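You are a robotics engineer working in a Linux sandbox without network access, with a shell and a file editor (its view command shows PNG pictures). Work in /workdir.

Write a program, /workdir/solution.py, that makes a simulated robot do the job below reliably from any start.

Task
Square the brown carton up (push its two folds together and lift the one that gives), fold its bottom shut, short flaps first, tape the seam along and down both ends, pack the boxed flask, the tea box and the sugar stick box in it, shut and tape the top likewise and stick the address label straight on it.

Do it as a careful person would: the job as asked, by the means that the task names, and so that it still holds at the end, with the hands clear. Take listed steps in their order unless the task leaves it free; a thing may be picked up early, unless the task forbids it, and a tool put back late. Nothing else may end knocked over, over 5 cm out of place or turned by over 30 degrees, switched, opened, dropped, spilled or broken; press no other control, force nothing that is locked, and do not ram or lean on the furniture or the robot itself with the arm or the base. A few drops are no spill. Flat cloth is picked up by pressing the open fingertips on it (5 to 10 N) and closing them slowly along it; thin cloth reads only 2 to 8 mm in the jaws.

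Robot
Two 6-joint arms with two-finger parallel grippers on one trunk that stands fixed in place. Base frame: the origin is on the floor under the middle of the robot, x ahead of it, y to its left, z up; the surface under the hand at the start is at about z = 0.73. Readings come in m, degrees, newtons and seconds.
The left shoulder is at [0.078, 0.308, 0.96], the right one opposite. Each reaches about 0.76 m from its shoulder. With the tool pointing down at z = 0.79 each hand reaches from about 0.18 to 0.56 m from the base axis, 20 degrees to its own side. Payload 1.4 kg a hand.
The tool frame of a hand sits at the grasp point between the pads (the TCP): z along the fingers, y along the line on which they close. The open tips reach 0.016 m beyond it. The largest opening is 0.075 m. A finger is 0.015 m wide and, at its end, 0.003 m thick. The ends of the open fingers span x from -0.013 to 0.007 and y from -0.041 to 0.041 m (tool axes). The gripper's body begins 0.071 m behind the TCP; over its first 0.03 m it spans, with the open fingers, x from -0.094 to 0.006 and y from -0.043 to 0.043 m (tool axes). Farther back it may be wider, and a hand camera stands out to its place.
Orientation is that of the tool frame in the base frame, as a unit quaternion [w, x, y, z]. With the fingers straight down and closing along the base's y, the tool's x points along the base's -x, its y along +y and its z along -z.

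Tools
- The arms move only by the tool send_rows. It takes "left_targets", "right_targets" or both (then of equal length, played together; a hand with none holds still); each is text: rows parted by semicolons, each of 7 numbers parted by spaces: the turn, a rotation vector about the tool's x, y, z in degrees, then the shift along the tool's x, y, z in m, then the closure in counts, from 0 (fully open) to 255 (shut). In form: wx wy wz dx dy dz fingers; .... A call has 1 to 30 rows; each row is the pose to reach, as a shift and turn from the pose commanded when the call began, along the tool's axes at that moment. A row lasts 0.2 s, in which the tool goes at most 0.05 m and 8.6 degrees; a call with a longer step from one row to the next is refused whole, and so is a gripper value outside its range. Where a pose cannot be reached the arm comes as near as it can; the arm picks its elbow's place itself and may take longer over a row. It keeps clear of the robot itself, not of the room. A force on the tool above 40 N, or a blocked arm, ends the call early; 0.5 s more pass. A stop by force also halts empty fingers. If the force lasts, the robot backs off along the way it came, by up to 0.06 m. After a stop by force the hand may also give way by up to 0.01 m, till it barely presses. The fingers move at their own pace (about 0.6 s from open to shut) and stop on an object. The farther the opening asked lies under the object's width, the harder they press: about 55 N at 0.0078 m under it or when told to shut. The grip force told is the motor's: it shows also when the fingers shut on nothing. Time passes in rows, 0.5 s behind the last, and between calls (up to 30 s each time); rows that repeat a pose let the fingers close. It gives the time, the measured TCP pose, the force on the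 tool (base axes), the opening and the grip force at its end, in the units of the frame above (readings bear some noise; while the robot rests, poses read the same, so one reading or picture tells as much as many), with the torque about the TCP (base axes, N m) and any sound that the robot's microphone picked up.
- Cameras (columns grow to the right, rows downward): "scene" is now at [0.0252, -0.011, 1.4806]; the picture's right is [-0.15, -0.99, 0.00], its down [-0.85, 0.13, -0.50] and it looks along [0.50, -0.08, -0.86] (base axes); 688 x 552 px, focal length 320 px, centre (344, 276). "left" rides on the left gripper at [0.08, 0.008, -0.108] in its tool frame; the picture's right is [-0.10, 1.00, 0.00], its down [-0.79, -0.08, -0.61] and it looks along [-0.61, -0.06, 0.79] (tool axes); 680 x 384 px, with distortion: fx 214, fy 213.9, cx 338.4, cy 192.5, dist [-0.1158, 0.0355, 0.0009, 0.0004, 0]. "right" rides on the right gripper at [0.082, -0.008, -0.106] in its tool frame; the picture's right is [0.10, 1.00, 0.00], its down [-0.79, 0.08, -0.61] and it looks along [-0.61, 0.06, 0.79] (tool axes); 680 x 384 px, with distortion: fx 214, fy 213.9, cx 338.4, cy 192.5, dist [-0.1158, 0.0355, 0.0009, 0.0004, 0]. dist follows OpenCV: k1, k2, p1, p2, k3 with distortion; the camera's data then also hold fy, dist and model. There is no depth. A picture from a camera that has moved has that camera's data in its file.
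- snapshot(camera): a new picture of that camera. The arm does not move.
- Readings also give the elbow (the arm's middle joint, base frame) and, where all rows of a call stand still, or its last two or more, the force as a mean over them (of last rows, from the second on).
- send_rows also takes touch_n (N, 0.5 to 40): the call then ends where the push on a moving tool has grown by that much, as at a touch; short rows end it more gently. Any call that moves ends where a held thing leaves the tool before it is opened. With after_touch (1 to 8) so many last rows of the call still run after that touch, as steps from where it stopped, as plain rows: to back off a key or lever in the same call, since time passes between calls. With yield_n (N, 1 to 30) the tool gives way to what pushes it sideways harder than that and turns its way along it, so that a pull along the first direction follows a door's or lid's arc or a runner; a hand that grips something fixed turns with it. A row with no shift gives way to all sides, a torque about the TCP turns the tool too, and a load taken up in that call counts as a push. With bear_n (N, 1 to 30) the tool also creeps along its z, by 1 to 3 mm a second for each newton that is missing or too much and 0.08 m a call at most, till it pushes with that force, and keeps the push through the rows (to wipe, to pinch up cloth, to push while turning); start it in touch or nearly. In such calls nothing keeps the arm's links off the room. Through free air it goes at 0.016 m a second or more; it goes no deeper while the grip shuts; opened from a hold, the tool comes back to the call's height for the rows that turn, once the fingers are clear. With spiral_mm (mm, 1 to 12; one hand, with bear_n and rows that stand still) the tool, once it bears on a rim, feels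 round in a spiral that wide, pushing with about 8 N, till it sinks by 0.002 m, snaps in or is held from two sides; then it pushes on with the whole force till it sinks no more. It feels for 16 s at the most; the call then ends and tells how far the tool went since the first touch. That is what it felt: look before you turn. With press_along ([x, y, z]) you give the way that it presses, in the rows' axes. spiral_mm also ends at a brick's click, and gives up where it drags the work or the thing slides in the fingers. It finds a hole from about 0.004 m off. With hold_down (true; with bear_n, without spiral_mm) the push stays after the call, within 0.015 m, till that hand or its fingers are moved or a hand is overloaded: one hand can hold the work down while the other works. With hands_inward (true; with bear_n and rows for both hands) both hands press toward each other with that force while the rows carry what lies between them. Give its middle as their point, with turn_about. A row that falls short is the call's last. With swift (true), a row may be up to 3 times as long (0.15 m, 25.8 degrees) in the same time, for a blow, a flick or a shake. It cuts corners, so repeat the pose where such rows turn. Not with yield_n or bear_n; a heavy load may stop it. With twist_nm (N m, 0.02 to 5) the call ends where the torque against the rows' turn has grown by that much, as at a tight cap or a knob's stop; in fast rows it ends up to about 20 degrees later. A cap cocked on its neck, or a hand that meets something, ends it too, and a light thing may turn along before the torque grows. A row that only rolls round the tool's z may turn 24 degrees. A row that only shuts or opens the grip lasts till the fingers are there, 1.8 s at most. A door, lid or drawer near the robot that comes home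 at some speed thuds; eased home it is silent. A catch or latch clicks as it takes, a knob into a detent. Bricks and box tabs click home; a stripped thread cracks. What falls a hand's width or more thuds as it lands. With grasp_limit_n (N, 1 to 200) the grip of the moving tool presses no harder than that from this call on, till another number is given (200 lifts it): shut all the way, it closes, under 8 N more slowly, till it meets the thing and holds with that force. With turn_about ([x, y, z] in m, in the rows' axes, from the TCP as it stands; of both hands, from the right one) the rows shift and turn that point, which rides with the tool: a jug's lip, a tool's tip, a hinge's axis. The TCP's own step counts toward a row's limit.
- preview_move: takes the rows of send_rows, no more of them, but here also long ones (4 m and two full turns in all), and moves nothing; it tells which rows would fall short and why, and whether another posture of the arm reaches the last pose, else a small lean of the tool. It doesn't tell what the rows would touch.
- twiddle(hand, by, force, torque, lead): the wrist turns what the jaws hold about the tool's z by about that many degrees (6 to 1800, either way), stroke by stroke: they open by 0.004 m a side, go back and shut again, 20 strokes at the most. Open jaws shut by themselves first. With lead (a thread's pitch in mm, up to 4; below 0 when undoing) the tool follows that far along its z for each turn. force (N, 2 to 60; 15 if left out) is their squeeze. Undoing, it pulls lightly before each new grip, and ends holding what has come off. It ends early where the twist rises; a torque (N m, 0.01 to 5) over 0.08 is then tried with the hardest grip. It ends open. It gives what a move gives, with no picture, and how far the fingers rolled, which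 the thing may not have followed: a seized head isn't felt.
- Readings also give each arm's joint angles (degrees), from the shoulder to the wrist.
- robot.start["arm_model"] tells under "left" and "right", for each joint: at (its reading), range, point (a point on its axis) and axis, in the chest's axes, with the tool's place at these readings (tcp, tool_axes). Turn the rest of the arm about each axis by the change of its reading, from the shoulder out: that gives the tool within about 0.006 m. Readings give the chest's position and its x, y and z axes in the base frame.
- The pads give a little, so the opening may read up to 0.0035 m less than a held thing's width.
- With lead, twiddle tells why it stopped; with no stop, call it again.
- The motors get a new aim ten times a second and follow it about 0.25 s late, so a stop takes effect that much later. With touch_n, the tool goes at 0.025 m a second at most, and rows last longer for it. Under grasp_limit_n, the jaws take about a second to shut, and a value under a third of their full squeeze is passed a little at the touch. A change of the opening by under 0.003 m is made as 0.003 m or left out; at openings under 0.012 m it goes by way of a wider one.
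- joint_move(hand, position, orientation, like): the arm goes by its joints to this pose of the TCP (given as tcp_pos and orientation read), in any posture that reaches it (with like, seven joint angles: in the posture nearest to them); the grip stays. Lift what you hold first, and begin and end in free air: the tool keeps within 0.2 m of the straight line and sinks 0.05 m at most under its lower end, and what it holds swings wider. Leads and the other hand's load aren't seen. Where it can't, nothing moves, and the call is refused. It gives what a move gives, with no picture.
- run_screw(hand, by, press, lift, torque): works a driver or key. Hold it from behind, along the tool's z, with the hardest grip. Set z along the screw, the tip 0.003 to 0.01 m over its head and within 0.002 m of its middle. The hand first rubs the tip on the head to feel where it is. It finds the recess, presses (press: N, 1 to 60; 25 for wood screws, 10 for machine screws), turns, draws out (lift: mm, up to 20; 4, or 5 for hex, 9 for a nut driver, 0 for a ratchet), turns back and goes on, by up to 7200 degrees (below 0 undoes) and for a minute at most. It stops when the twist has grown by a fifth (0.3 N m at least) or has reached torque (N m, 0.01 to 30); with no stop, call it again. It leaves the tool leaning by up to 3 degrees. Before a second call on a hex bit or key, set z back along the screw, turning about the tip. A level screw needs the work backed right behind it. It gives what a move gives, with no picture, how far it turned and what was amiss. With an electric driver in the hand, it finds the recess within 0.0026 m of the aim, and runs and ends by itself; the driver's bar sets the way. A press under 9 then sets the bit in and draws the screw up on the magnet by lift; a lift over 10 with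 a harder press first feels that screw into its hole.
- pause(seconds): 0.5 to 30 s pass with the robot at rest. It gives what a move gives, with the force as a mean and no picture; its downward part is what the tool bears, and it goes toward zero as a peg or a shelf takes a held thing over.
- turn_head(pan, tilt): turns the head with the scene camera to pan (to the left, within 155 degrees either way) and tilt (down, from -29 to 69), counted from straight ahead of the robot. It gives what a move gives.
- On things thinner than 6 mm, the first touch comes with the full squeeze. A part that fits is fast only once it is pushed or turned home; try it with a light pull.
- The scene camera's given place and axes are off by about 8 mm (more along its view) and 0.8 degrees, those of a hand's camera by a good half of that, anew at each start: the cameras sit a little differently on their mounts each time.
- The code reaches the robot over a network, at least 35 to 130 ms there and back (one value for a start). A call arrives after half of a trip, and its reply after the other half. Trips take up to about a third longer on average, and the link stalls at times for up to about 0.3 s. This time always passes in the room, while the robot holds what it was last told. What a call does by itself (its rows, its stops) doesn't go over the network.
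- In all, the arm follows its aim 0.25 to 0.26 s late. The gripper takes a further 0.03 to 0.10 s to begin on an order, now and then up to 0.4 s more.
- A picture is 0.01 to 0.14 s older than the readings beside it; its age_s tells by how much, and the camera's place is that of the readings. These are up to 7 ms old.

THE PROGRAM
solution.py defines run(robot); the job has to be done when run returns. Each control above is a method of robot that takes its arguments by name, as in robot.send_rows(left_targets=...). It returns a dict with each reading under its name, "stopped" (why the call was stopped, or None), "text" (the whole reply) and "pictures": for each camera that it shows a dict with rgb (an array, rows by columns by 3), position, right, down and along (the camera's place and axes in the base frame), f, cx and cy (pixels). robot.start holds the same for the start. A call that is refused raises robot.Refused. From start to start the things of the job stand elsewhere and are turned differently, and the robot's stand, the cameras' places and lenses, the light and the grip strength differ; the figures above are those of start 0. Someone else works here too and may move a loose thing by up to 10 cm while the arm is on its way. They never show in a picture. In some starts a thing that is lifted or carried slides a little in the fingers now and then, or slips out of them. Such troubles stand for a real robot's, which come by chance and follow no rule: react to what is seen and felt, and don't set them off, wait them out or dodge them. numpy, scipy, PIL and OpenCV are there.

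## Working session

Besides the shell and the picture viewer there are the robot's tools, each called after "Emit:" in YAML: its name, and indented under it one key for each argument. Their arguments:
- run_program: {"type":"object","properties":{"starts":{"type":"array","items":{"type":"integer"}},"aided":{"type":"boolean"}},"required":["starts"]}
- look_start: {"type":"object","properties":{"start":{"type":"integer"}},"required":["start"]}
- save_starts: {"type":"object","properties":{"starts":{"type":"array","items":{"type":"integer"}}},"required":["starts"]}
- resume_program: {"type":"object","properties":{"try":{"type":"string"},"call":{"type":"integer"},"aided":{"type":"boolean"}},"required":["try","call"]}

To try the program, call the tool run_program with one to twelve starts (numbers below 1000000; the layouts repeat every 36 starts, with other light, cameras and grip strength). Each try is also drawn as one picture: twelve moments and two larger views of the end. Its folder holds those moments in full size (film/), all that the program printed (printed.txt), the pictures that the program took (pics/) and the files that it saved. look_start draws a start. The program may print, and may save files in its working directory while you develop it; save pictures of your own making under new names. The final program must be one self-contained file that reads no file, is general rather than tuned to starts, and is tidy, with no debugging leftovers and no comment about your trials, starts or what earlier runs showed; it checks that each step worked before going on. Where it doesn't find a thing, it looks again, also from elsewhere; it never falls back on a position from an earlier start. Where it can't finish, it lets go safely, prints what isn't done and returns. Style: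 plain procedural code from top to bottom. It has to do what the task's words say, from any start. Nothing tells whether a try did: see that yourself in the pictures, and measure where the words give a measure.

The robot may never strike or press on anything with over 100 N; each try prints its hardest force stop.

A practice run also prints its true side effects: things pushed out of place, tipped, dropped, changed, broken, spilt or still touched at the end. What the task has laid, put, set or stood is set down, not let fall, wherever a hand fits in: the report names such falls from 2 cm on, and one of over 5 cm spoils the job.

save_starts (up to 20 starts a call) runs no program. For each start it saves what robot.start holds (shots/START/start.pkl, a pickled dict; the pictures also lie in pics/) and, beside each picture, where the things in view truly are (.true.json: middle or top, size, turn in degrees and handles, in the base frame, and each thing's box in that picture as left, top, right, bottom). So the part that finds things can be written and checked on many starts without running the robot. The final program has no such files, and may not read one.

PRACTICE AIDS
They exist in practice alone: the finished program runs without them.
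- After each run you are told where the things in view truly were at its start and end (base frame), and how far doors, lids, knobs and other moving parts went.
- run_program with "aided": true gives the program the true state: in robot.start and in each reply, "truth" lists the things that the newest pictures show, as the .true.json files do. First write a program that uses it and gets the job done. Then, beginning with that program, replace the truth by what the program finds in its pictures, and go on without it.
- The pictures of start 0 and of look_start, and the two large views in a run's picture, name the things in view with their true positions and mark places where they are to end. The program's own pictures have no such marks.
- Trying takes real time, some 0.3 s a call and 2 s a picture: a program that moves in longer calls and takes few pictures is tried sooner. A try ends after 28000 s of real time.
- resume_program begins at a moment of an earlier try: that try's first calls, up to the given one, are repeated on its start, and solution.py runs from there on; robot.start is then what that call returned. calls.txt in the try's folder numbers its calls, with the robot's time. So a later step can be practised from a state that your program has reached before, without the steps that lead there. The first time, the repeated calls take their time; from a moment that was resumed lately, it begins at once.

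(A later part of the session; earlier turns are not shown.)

View /workdir/v/a.png

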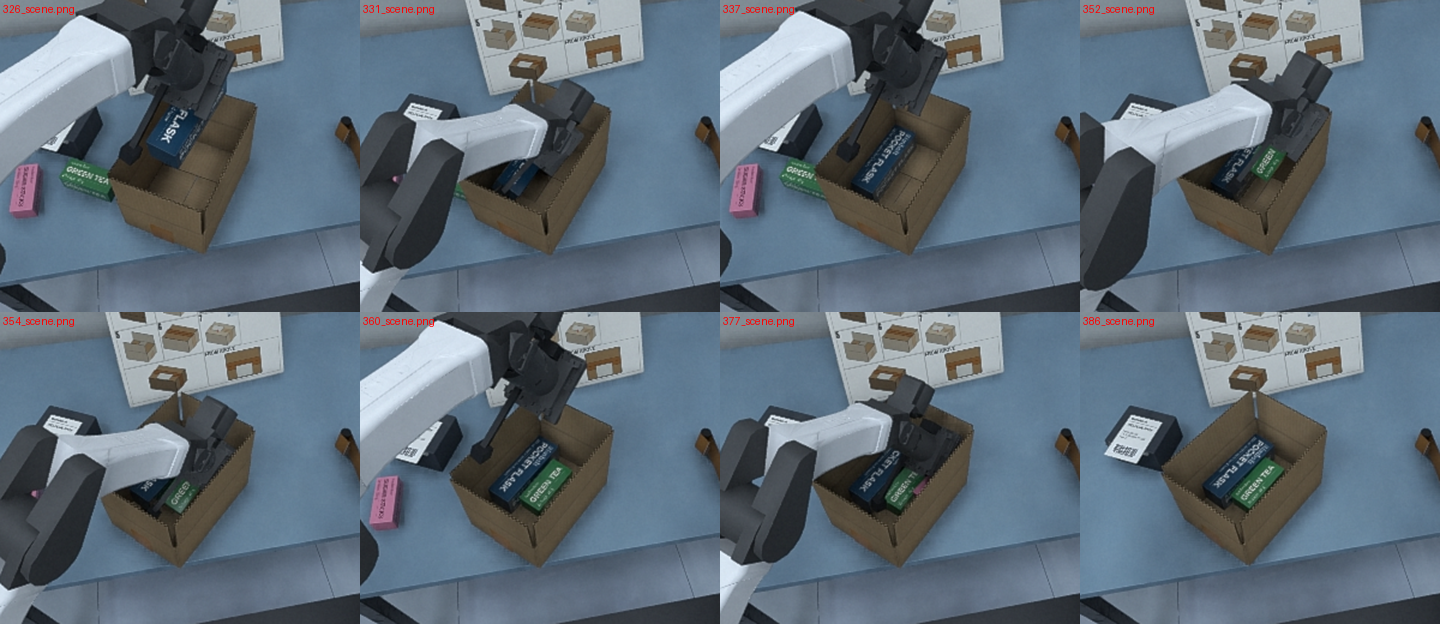

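View /workdir/v/b.png

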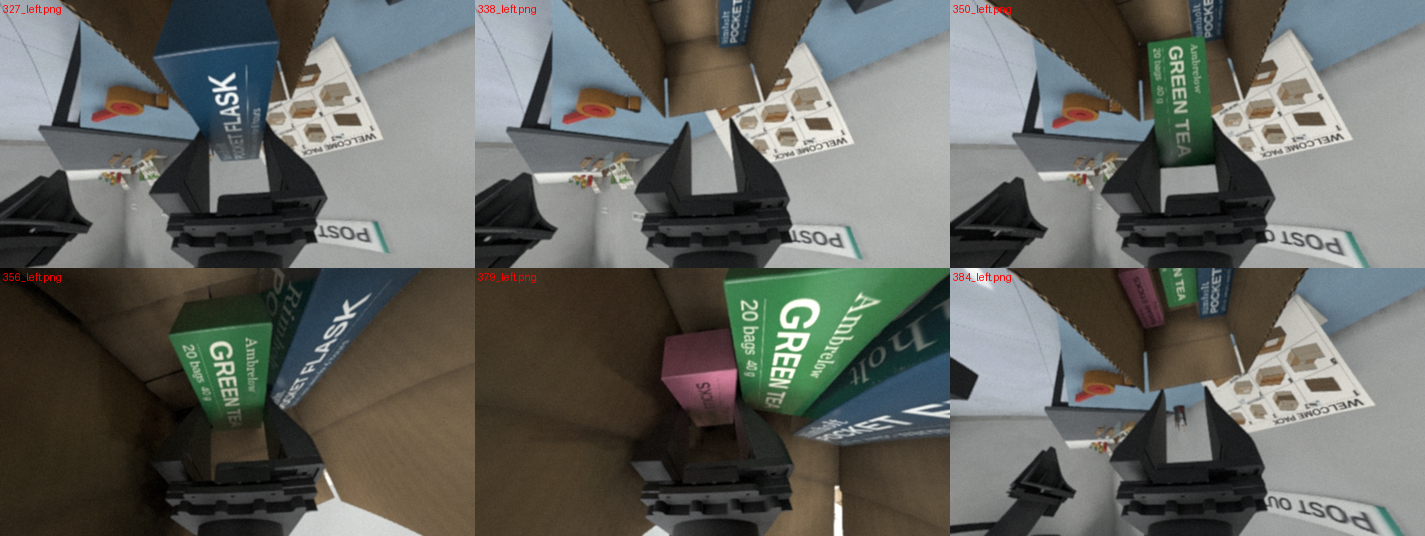

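```bash
cd /workdir; ls dev; wc -l dev/*.py | tail -80
```

```text
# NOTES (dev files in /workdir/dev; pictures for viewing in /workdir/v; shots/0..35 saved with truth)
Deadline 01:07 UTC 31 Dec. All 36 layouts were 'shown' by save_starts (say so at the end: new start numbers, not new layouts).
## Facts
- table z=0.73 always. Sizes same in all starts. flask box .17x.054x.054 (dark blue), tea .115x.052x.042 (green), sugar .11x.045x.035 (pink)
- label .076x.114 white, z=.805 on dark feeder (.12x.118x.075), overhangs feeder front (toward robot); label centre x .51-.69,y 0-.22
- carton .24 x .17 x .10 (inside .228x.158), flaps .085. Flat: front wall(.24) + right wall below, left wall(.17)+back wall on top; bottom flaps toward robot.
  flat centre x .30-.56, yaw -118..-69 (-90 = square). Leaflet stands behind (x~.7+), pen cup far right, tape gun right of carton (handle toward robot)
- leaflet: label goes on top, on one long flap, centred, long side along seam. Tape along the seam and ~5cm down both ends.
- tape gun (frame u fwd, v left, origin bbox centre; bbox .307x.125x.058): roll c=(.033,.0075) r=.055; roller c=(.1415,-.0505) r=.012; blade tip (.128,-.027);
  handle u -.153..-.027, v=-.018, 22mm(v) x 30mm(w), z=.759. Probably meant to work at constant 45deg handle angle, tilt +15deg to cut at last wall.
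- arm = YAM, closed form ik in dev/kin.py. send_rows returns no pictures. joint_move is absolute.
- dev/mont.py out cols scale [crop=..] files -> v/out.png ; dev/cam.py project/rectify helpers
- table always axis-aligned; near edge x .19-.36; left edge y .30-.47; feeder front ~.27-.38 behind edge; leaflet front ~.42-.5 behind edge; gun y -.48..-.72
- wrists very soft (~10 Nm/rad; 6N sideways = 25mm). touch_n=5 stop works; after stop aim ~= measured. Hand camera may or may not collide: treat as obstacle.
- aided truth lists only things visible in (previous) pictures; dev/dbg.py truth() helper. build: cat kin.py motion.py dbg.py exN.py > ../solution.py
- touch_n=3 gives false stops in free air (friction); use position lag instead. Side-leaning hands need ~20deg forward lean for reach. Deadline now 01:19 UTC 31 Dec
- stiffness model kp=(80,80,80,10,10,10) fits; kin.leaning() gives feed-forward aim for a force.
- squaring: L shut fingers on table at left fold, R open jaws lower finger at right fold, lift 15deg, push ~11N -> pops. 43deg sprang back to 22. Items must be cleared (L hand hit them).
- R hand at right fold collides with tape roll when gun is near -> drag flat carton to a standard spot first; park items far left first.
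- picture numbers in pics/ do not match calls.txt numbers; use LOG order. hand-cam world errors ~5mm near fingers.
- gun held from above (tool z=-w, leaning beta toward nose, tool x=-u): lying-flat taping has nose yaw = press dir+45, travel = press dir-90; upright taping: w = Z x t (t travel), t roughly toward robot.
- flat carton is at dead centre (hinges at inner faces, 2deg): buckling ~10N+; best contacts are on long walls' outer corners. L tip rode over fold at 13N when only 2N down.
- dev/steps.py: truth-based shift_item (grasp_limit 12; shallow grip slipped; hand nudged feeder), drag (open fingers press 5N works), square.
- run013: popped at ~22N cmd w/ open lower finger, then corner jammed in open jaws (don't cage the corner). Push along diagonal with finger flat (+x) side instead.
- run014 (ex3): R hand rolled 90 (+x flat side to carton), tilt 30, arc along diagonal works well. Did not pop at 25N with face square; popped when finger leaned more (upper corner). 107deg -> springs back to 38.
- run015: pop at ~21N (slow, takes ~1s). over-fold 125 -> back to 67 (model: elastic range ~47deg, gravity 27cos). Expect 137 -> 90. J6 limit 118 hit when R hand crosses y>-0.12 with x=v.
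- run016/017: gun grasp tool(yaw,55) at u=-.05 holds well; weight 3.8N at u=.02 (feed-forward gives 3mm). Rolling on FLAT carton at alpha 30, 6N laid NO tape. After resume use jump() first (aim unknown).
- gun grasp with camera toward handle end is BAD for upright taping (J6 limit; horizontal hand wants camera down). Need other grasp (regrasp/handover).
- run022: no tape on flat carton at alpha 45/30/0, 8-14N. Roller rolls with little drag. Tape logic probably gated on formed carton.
pitch range by z (rows) and radial distance of TCP from J1 (cols)
           0.20      0.25      0.30      0.35      0.40      0.45      0.50      0.55      0.60      0.65      0.70
0.75    60..150   46..140   34..130   30..120   24..110   18.. 98   12.. 86    6.. 74    0.. 62  -10.. 50  -22.. 36
0.80    54..146   44..136   30..126   22..116   18..108   14.. 98   10.. 86    4.. 74   -2.. 62  -12.. 50  -30.. 36
0.85    44..138   38..128   28..120   16..112   12..102    8.. 94    4.. 82    0.. 70   -6.. 60  -14.. 48  -36.. 34
0.90    30..128   28..120   20..112    8..104    6.. 98    2.. 88    0.. 78   -6.. 68  -10.. 56  -18.. 44  -30.. 32
0.95    22..112   16..108   12..102    0.. 96   -2.. 90   -4.. 84   -6.. 74  -10.. 62  -14.. 52  -22.. 40  -32.. 28
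1.00    14.. 96    4.. 96    2.. 92  -10.. 88  -10.. 82  -10.. 76  -12.. 68  -16.. 56  -20.. 46  -26.. 36  -38.. 24
1.05     8.. 82   -8.. 82  -10.. 82  -18.. 78  -16.. 74  -18.. 68  -18.. 60  -22.. 50  -26.. 40  -32.. 30  -44.. 18
1.10    -2.. 68  -20.. 70  -22.. 70  -26.. 68  -24.. 66  -24.. 60  -26.. 52  -28.. 42  -32.. 34  -38.. 24  -56.. 12
1.15   -14.. 56  -32.. 60  -36.. 60  -34.. 58  -32.. 56  -30.. 50  -32.. 42  -34.. 34  -38.. 26  -44.. 16  -56..  4
base.py
build.sh
build2.sh
cam.py
coll.py
dbg.py
dbg2.py
ex1.py
ex10.py
ex11.py
ex12.py
ex13.py
ex14.py
ex15.py
ex16.py
ex17.py
ex18.py
ex19.py
ex2.py
ex20.py
ex21.py
ex22.py
ex23.py
ex24.py
ex25.py
ex26.py
ex27.py
ex28.py
ex29.py
ex3.py
ex30.py
ex31.py
ex32.py
ex33.py
ex34.py
ex35.py
ex36.py
ex4.py
ex5.py
ex6.py
ex7.py
ex8.py
ex9.py
flaps.py
flip.py
gun.py
gun2.py
hold.py
hold2.py
kin.py
lookat.py
mock.py
mont.py
motion.py
motion2.py
pack.py
steps.py
steps2.py
steps3.py
steps4.py
steps5.py
steps6.py
t.py
    30 dev/base.py
    25 dev/cam.py
    16 dev/coll.py
    57 dev/dbg.py
    64 dev/dbg2.py
    38 dev/ex1.py
    22 dev/ex10.py
     7 dev/ex11.py
    21 dev/ex12.py
    24 dev/ex13.py
    14 dev/ex14.py
    13 dev/ex15.py
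     7 dev/ex16.py
    10 dev/ex17.py
     5 dev/ex18.py
    18 dev/ex19.py
    34 dev/ex2.py
    24 dev/ex20.py
    16 dev/ex21.py
    12 dev/ex22.py
    19 dev/ex23.py
    19 dev/ex24.py
    22 dev/ex25.py
    18 dev/ex26.py
    30 dev/ex27.py
    15 dev/ex28.py
    28 dev/ex29.py
    44 dev/ex3.py
    30 dev/ex30.py
    28 dev/ex31.py
    16 dev/ex32.py
    11 dev/ex33.py
    19 dev/ex34.py
     9 dev/ex35.py
    21 dev/ex36.py
    51 dev/ex4.py
    52 dev/ex5.py
    22 dev/ex6.py
    30 dev/ex7.py
    29 dev/ex8.py
    13 dev/ex9.py
    31 dev/flaps.py
    52 dev/flip.py
    41 dev/gun.py
    53 dev/gun2.py
    30 dev/hold.py
    29 dev/hold2.py
   107 dev/kin.py
    16 dev/lookat.py
    30 dev/mock.py
    17 dev/mont.py
    97 dev/motion.py
   201 dev/motion2.py
    53 dev/pack.py
    65 dev/steps.py
    80 dev/steps2.py
    52 dev/steps3.py
    28 dev/steps4.py
    55 dev/steps5.py
    44 dev/steps6.py
     2 dev/t.py
  2066 total
```

```bash
cd /workdir/dev; cat kin.py motion2.py base.py dbg2.py build2.sh mock.py
```

```text
import numpy as np
from scipy.spatial.transform import Rotation as Rot
np.set_printoptions(precision=4, suppress=True, linewidth=160)

SIDE = {"left": 1.0, "right": -1.0}
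LIMITS = np.array([[-148, 173], [-88, 118], [2, 175], [-88, 88], [2, 178], [-118, 118]], float)
X, Y, Z = np.eye(3)


def unit(v):
    v = np.asarray(v, float)
    return v / np.linalg.norm(v)


def turn(axis, degrees):
    return Rot.from_rotvec(np.multiply.outer(np.radians(degrees), unit(axis))).as_matrix()


def frame(z, x=None, y=None):
    z = unit(z)
    if x is None:
        x = np.cross(y, z)
    x = unit(x - z * (np.asarray(x) @ z))
    return np.column_stack([x, np.cross(z, x), z])


def quat_matrix(q):
    return Rot.from_quat([q[1], q[2], q[3], q[0]]).as_matrix()


def matrix_quat(m):
    x, y, z, w = Rot.from_matrix(m).as_quat()
    return [float(w), float(x), float(y), float(z)]


def fk(hand, q):
    """points: shoulder, elbow, wrist pitch, wrist centre, tcp; and the tool axes"""
    s, q = -SIDE[hand], np.transpose(q)
    r1 = turn(Z, s * q[0])
    p1 = np.array([0.06, 0.3 * SIDE[hand], 0.96]) + r1 @ [0.02, 0, 0]
    r2 = r1 @ turn(Y, q[1])
    p2 = p1 + r2 @ [0, 0, 0.264]
    r3 = r2 @ turn(Y, q[2] - 90)
    p3 = p2 + r3 @ [0.245, 0, 0.06]
    r4 = r3 @ turn(Y, q[3] - 90)
    p4 = p3 + r4 @ [0, 0, -0.074]
    r6 = r4 @ turn(X, -s * (q[4] - 90)) @ turn(Z, -s * q[5])
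    return [p1, p2, p3, p4, p4 + r6 @ [-0.044, 0, -0.1663]], r6 @ np.diag([-1.0, 1, -1])


def ik(hand, p, R):
    """joint angles (elbow up) and margin to the limits in degrees; negative when out of reach"""
    s = -SIDE[hand]
    w = p - R @ [0.044, 0, 0.1663] - np.array([0.06, 0.3 * SIDE[hand], 0.96])
    yaw = np.degrees(np.arctan2(w[1], w[0]))
    r1 = turn(Z, yaw)
    local = r1.T @ R @ np.diag([-1.0, 1, -1])
    z = -local[:, 2]
    pitch = np.arctan2(-z[2], z[0])
    if pitch < -np.pi / 2:
        pitch += 2 * np.pi
    side = np.degrees(np.arcsin(np.clip(z[1], -1, 1)))
    a = np.hypot(w[0], w[1]) - 0.02 - 0.074 * np.cos(pitch)
    b = w[2] + 0.074 * np.sin(pitch)
    d, l1, l2 = np.hypot(a, b), 0.264, np.hypot(0.245, 0.06)
    c = np.clip((l1 * l1 + d * d - l2 * l2) / (2 * l1 * d), -1, 1)
    e = np.clip((d * d - l1 * l1 - l2 * l2) / (2 * l1 * l2), -1, 1)
    q2 = 90 - np.degrees(np.arctan2(b, a) + np.arccos(c))
    q3 = np.degrees(np.arccos(e) + np.arctan2(0.06, 0.245))
    q4 = np.degrees(pitch) - q2 - q3 + 90
    rest = (turn(Y, np.degrees(pitch) - 90) @ turn(X, side)).T @ local
    q = np.array([s * yaw, q2, q3, q4, 90 - s * side, -s * np.degrees(np.arctan2(rest[1, 0], rest[0, 0]))])
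    margin = min((q - LIMITS[:, 0]).min(), (LIMITS[:, 1] - q).min(), (l1 + l2 - d) * 1000)
    return q, margin


STIFFNESS = np.array([80.0, 80, 80, 10, 10, 10])


def jacobian(hand, q):
    (p1, p2, p3, p4, tcp), R = fk(hand, q)
    s = -SIDE[hand]
    across = turn(Z, s * q[0]) @ Y
    ahead = turn(Z, s * q[0]) @ turn(Y, q[1] + q[2] + q[3] - 180) @ X
    joints = [(np.array([0.06, 0.3 * SIDE[hand], 0.96]), s * Z), (p1, across), (p2, across), (p3, across),
              (p4, -s * ahead), (p4, s * R[:, 2])]
    return np.array([np.r_[np.cross(a, tcp - p), a] for p, a in joints]).T


def leaning(hand, p, R, push, at=None, load=None, twist=0.0):
    """The pose to command so that the soft arm stands at (p, R) while it exerts `push` at the point `at`
    and carries `load` = (weight, point)."""
    q = ik(hand, p, R)[0]
    wrench = np.r_[push, twist + (np.cross(at - p, push) if at is not None else np.zeros(3))]
    if load:
        wrench = wrench + np.r_[load[0] * Z, np.cross(load[1] - p, load[0] * Z)]
    points, axes = fk(hand, q + np.degrees(jacobian(hand, q).T @ wrench / STIFFNESS))
    return points[-1], axes


def sagged(hand, p, R, wrench, trim):
    """The pose to command so that the soft arm stands at (p, R) while it exerts `wrench` at the TCP."""
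    if not wrench.any() and not trim.any():
        return p, R
    q = ik(hand, p, R)[0]
    points, axes = fk(hand, q + trim + np.degrees(jacobian(hand, q).T @ wrench / STIFFNESS))
    return points[-1], axes

STATE = {}
LOG = []
HANDS = ("left", "right")
TRIM = np.array([4.0, 4, 4, 10, 10, 6])


class Trouble(Exception):
    pass


def tool(yaw, pitch, roll=0.0):
    return turn(Z, yaw) @ turn(Y, pitch - 90) @ np.diag([-1.0, 1, -1]) @ turn(Z, roll)


def begin(robot):
    STATE.update(robot=robot, last=robot.start, aim={}, way={}, trim={})
    for hand in HANDS:
        STATE["aim"][hand] = pose(hand)
        STATE["way"][hand] = way(*pose(hand), opening(hand) if opening(hand) > 0.004 else 0)
        STATE["trim"][hand] = np.zeros(6)


def way(p, R, width=None, push=(0, 0, 0), at=None, twist=(0, 0, 0)):
    """A pose of the TCP, the opening, and what the hand exerts there: `push` at the point `at`, and `twist`."""
    p, push = np.array(p, float), np.array(push, float)
    return p, R, width, np.r_[push, twist + np.cross(np.zeros(3) if at is None else at - p, push)]


def pose(hand):
    last = STATE["last"]
    return np.array(last[hand + "_tcp_pos"]), quat_matrix(last[hand + "_orientation"])


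def force(hand):
    return np.array(STATE["last"][hand + "_wrist_force"])


def opening(hand):
    return STATE["last"][hand + "_opening"]


def counts(width):
    return int(round(np.clip(255 * (1 - width / 0.075), 0, 255)))


def rotvec(m):
    return np.degrees(Rot.from_matrix(m).as_rotvec())


def jump(hand, p, R, *rest):
    STATE["last"] = STATE["robot"].joint_move(hand=hand, position=[float(v) for v in p], orientation=matrix_quat(R))
    STATE["aim"][hand] = (np.array(p, float), R)
    STATE["way"][hand] = way(p, R, STATE["way"][hand][2])
    STATE["trim"][hand] = np.zeros(6)


def trim(hand, gain=1.0):
    """Aim further by what the joints lag behind the wanted pose."""
    lag = ik(hand, *STATE["way"][hand][:2])[0] - ik(hand, *pose(hand))[0]
    STATE["trim"][hand] = np.clip(STATE["trim"][hand] + gain * lag, -TRIM, TRIM)


def untrim(*hands):
    for hand in hands:
        STATE["trim"][hand] = np.zeros(6)


def follow(paths, speed=0.2, spin=40.0, **options):
    """paths: for each hand a list of ways; the lists are played together."""
    rows = {hand: [] for hand in paths}
    now = {hand: STATE["way"][hand] for hand in paths}
    aim = {hand: STATE["aim"][hand] for hand in paths}
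    for k in range(max(len(path) for path in paths.values())):
        goal, n = {}, 1
        for hand, path in paths.items():
            p, R, width, wrench = path[min(k, len(path) - 1)]
            goal[hand] = (p, R, now[hand][2] if width is None else width, wrench)
            if ik(hand, p, R)[1] < 0:
                print("REACH way", hand, k, p, ik(hand, p, R))
            end = sagged(hand, p, R, wrench, STATE["trim"][hand])
            far = np.linalg.norm(end[0] - aim[hand][0]) / (0.2 * speed)
            wide = np.linalg.norm(rotvec(aim[hand][1].T @ end[1])) / (0.2 * spin)
            n = max(n, int(np.ceil(max(far, wide) - 1e-6)))
        for hand in paths:
            (p0, R0), (p, R, width, wrench) = aim[hand], goal[hand]
            p1, R1 = aim[hand] = sagged(hand, p, R, wrench, STATE["trim"][hand])
            w = Rot.from_matrix(R0.T @ R1).as_rotvec()
            for i in range(1, n + 1):
                rows[hand].append((p0 + (p1 - p0) * i / n, R0 @ Rot.from_rotvec(w * i / n).as_matrix(), counts(width)))
        now = goal
    total = len(rows[next(iter(rows))])
    for hand in rows:
        worst = min((ik(hand, p, R)[1], i) for i, (p, R, _) in enumerate(rows[hand]))
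        if worst[0] < 0:
            print("REACH", hand, worst, total, rows[hand][worst[1]][0], ik(hand, *rows[hand][worst[1]][:2])[0])
    size = int(np.ceil(total / np.ceil(total / 30)))
    for first in range(0, total, size):
        texts = {}
        for hand in rows:
            p0, R0 = STATE["aim"][hand]
            texts[hand + "_targets"] = "; ".join(
                "%.3f %.3f %.3f %.5f %.5f %.5f %d" % (*rotvec(R0.T @ R), *(R0.T @ (p - p0)), grip)
                for p, R, grip in rows[hand][first:first + size])
        reply = STATE["last"] = STATE["robot"].send_rows(**texts, **options)
        for hand in rows:
            STATE["aim"][hand] = pose(hand) if reply["stopped"] else rows[hand][first:first + size][-1][:2]
            STATE["way"][hand] = way(*pose(hand), now[hand][2]) if reply["stopped"] else now[hand]
        LOG.append(({k: v for k, v in reply.items() if k not in ("pictures", "truth", "text")}, dict(STATE["aim"])))
        if reply["stopped"]:
            print("STOP", reply["stopped"])
            return reply["stopped"]
    return None


def move(hand, *path, **options):
    return follow({hand: list(path)}, **options)


def set_grip(hand, width, **options):
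    p, R, _, wrench = STATE["way"][hand]
    return move(hand, (p, R, width, wrench), **options)


HAND_BALLS = np.array([[-0.003, 0, 0.006, 0.011], [-0.01, 0, -0.018, 0.02], [-0.02, 0, -0.042, 0.03], [-0.058, 0, -0.052, 0.028],
                       [-0.015, 0.025, -0.08, 0.026], [-0.015, -0.025, -0.08, 0.026], [-0.072, 0.025, -0.08, 0.026], [-0.072, -0.025, -0.08, 0.026],
                       [-0.044, 0, -0.12, 0.038], [-0.044, 0, -0.165, 0.04], [0.08, 0, -0.108, 0.022], [0.035, 0, -0.11, 0.015]])
WORLD = {"plate": (np.array([0.03, 0, 0.86]), np.eye(3), np.array([0.11, 0.42, 0.035])), "mast": (np.array([0, 0, 1.2]), np.eye(3), np.array([0.07, 0.07, 0.35]))}
HELD = {"left": np.zeros((0, 4)), "right": np.zeros((0, 4))}


def body(hand, q):
    """Middles and radii of balls that cover the forearm, the hand and what it holds."""
    (shoulder, elbow, wrist, centre, tcp), R = fk(hand, q)
    ahead = np.cross(centre - wrist, turn(Z, -SIDE[hand] * np.transpose(q)[0]) @ Y)
    spread = np.array([0, STATE["way"][hand][2] / 2, 0, 0])
    balls = np.vstack([HAND_BALLS[:3] + spread, HAND_BALLS[:3] - spread, HAND_BALLS[3:], HELD[hand]])
    arm = np.concatenate([np.linspace(elbow, wrist, 6, axis=-2), np.linspace(centre, centre + 0.6 * ahead, 2, axis=-2)], axis=-2)
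    middles = np.concatenate([arm, tcp[..., None, :] + balls[:, :3] @ np.swapaxes(R, -1, -2)], axis=-2)
    return middles, np.r_[np.full(8, 0.042), balls[:, 3]]


def clearance(hand, q):
    middles, radii = body(hand, q)
    other = "left" if hand == "right" else "right"
    others, sizes = body(other, ik(other, *pose(other))[0])
    gaps = [middles[..., 2] - 0.73, (np.linalg.norm(middles[..., None, :] - others, axis=-1) - sizes).min(-1) - 0.01]
    for centre, axes, half in WORLD.values():
        d = np.abs((middles - centre) @ axes) - half
        gaps.append(np.linalg.norm(np.maximum(d, 0), axis=-1) + np.minimum(d.max(-1), 0))
    return (np.min(gaps, axis=0) - radii).min(-1)


def route(hand, start, end):
    """Joint angles to pass so that the arm keeps clear of all that is known."""
    ends = np.array([start, end])
    tight = clearance(hand, ends)

    def free(a, b):
        q = np.linspace(a, b, int(np.abs(b - a).max() / 2.5) + 2)
        need = np.minimum((tight + 0.001 * np.abs(q[:, None] - ends).max(-1)).min(-1), 0.03) - 0.003
        return (clearance(hand, q) >= need).all()

    chance = np.random.default_rng(0)
    trees = [[[start]], [[end]]]
    for k in range(2000):
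        ours, theirs = trees[k % 2], trees[1 - k % 2]
        target = np.clip(ends[k % 2] + chance.normal(size=6) * chance.uniform(10, 50), LIMITS[:, 0] + [8, 8, 25, 8, 8, 8], LIMITS[:, 1] - 8)
        path = min(ours, key=lambda path: np.linalg.norm(path[-1] - target))
        if k > 0:
            step = path[-1] + (target - path[-1]) * min(1, 30 / np.linalg.norm(target - path[-1]))
            if not free(path[-1], step):
                continue
            path = path + [step]
            ours.append(path)
        rest = min(theirs, key=lambda rest: np.linalg.norm(rest[-1] - path[-1]))
        if free(path[-1], rest[-1]):
            path = rest + path[::-1] if k % 2 else path + rest[::-1]
            short = [start]
            while len(path) > 1:
                path = path[next(i for i in range(len(path) - 1, 0, -1) if i == 1 or free(path[0], path[i])):]
                short.append(path[0])
            return short[1:]
    print("REACH no route", hand, tight)
    raise Trouble("the %s arm finds no free way" % hand)


def travel(hand, goal, **options):
    now = STATE["way"][hand]
    q = [ik(hand, *now[:2])[0]]
    for via in route(hand, q[0], ik(hand, *goal[:2])[0]):
        q += list(np.linspace(q[-1], via, int(np.abs(via - q[-1]).max() * 2) + 2)[1:])
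    points, axes = fk(hand, np.array(q))
    steps = np.maximum(np.linalg.norm(np.diff(points[-1], axis=0), axis=1) / 0.036, Rot.from_matrix(np.swapaxes(axes[:-1], 1, 2) @ axes[1:]).magnitude() / 0.125)
    rows = np.flatnonzero(np.diff(np.floor(np.cumsum(steps)))) + 1
    untrim(hand)
    return move(hand, *[(points[-1][i], axes[i], now[2], now[3]) for i in rows], goal, speed=0.23, spin=42, **options)


def obstacle(name, centre, yaw, length, width, height):
    WORLD[name] = (np.array([centre[0], centre[1], 0.73]), turn(Z, yaw), np.array([length / 2, width / 2, height]))


def heading(degrees):
    return np.array([np.cos(np.radians(degrees)), np.sin(np.radians(degrees)), 0.0])


def cos(degrees):
    return np.cos(np.radians(degrees))


def sin(degrees):
    return np.sin(np.radians(degrees))


def box_frame():
    """standing carton from the truth: middle, yaw of the long walls' normal"""
    truth(show=False); truth(show=False)
    c = TRUTH["brown carton"]
    return np.array(c["centre"]) + 0.087 * heading(c["yaw"] + 90), c["yaw"] + 90


def at_box(hand, box, s, n, h, toe, lean, spin=0, width=0.0, finger=0, push=(0, 0, 0), x=0.003, twist=0.0):
    """fingertip at s toward the hand's own end, n toward the far wall, h over the rim; finger: +1 or -1 on the tool's y"""
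    c, yaw, rim = box
    side = SIDE[hand]
    axes = np.column_stack([side * heading(yaw + 90), heading(yaw), Z])
    R = turn(heading(yaw + 90), -lean) @ turn(heading(yaw), -side * toe) @ tool(yaw + spin, 90)
    tip = np.array([*c[:2], rim]) + axes @ [s, n, h]
    spot = np.array([x, finger * (width / 2 + 0.002), 0.016])
    return way(tip - R @ spot, R, width, axes @ push, tip, -twist * heading(yaw + 90))
MOCK = globals().get("MOCK", False)

def rep(tag, hands=HANDS):
    s = "%s t=%.1f" % (tag, STATE["last"]["time_s"])
    for h in hands:
        p, R = pose(h); pa, Ra = STATE["way"][h][:2]
        s += " | %s p=%s e=%s r=%s F=%s o=%.4f" % (h[0], p.round(3).tolist(), ((p - pa) * 1000).round().astype(int).tolist(), rotvec(R @ Ra.T).round(1).tolist(), force(h).round().astype(int).tolist(), opening(h))
    print(s.replace(", ", ","), STATE["last"].get("heard", ""))


TRUTH = {}
SHOTS = []


def truth(camera="scene", show=True):
    r = STATE["robot"].snapshot(camera=camera)
    seen = {t["name"].replace("brown carton ", ""): t for t in r.get("truth", [])}
    TRUTH.update(seen)
    SHOTS.append((camera, {k: v for k, v in STATE["last"].items() if k not in ("pictures", "truth", "text")}, seen))
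    if show:
        s = "  ".join("%s=%d" % ("".join(w[0] for w in n.split()[:2]) if "back" not in n else "k" + n.split()[1][0], t["now"]) for n, t in sorted(seen.items()) if "now" in t)
        c = seen.get("brown carton")
        s = " ".join(w for w in s.split() if not w.endswith("=0") and w[:2] not in ("kw", "rw")) if "lw" in s else s
        print("   T:", s, (c["centre"], c["yaw"], c["tilt"]) if c else "")
    return r["pictures"][camera]


def run(robot):
    begin(robot)
    for t in robot.start.get("truth", []):
        TRUTH[t["name"].replace("brown carton ", "")] = t
    try:
        main(robot)
    finally:
        dump()


def park():
    for hand in HANDS:
        s = SIDE[hand]
        jump(hand, [0.2, 0.58 * s, 1.02], tool(60 * s, 75))


def dump():
    import pickle
    pickle.dump((LOG, SHOTS), open("log.pkl", "wb"))


def offset(hand):
    """joint lag: commanded minus measured"""
    return ik(hand, *STATE["aim"][hand])[0] - ik(hand, *pose(hand))[0]


def with_lag(hand, p, R, lag):
    points, axes = fk(hand, ik(hand, p, R)[0] + lag)
    return points[-1], axes



def world():
    for name in ("boxed flask", "tea box", "sugar stick box", "label feeder", "red tape gun"):
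        if name in TRUTH:
            t = TRUTH[name]
            obstacle(name, t["centre"], t["yaw"], *t["size"])
#!/bin/bash
cd /workdir/dev; cat kin.py motion2.py dbg2.py base.py "$@" > ../solution.py; python -m py_compile ../solution.py
"""dry run: python mock.py runs/NNN  (kinematics only, truth frozen at that run's last snapshots)"""
import sys, pickle, runpy, numpy as np
ns = runpy.run_path("/workdir/solution.py", init_globals={"MOCK": True})
LOG, SHOTS = pickle.load(open(sys.argv[1] + '/log.pkl', 'rb'))
truth = {}
for _, last, seen in SHOTS: truth.update(seen)
class Refused(Exception): pass
class Robot:
    Refused = Refused
    def __init__(s):
        s.start = dict(last, truth=list(truth.values())); s.r = dict(s.start, stopped=None, text='', pictures={c: None for c in ('scene', 'left', 'right')})
    def joint_move(s, hand, position, orientation):
        q, m = ns['ik'](hand, np.array(position), ns['quat_matrix'](orientation))
        if m < 1: print('JUMP UNREACHABLE', hand, np.round(position, 3), q.round(), round(m, 1), 'line', sys._getframe(2).f_lineno)
        s.r = dict(s.r, **{hand + '_tcp_pos': position, hand + '_orientation': orientation}); return s.r
    def send_rows(s, left_targets=None, right_targets=None, **k):
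        for hand, t in (('left', left_targets), ('right', right_targets)):
            if t:
                row = [float(x) for x in t.split(';')[-1].split()]
                R = ns['quat_matrix'](s.r[hand + '_orientation'])
                s.r = dict(s.r, **{hand + '_tcp_pos': list(s.r[hand + '_tcp_pos'] + R @ row[3:6]), hand + '_orientation': ns['matrix_quat'](R @ ns['Rot'].from_rotvec(np.radians(row[:3])).as_matrix())})
        return s.r
    def __getattr__(s, n): return lambda **k: s.r
import io, contextlib, os
os.chdir('/tmp')
out = io.StringIO()
try:
    with contextlib.redirect_stdout(out): ns['run'](Robot())
finally:
    print('\n'.join(l for l in out.getvalue().splitlines() if 'REACH' in l)[:3000] or 'dry run ok')
```

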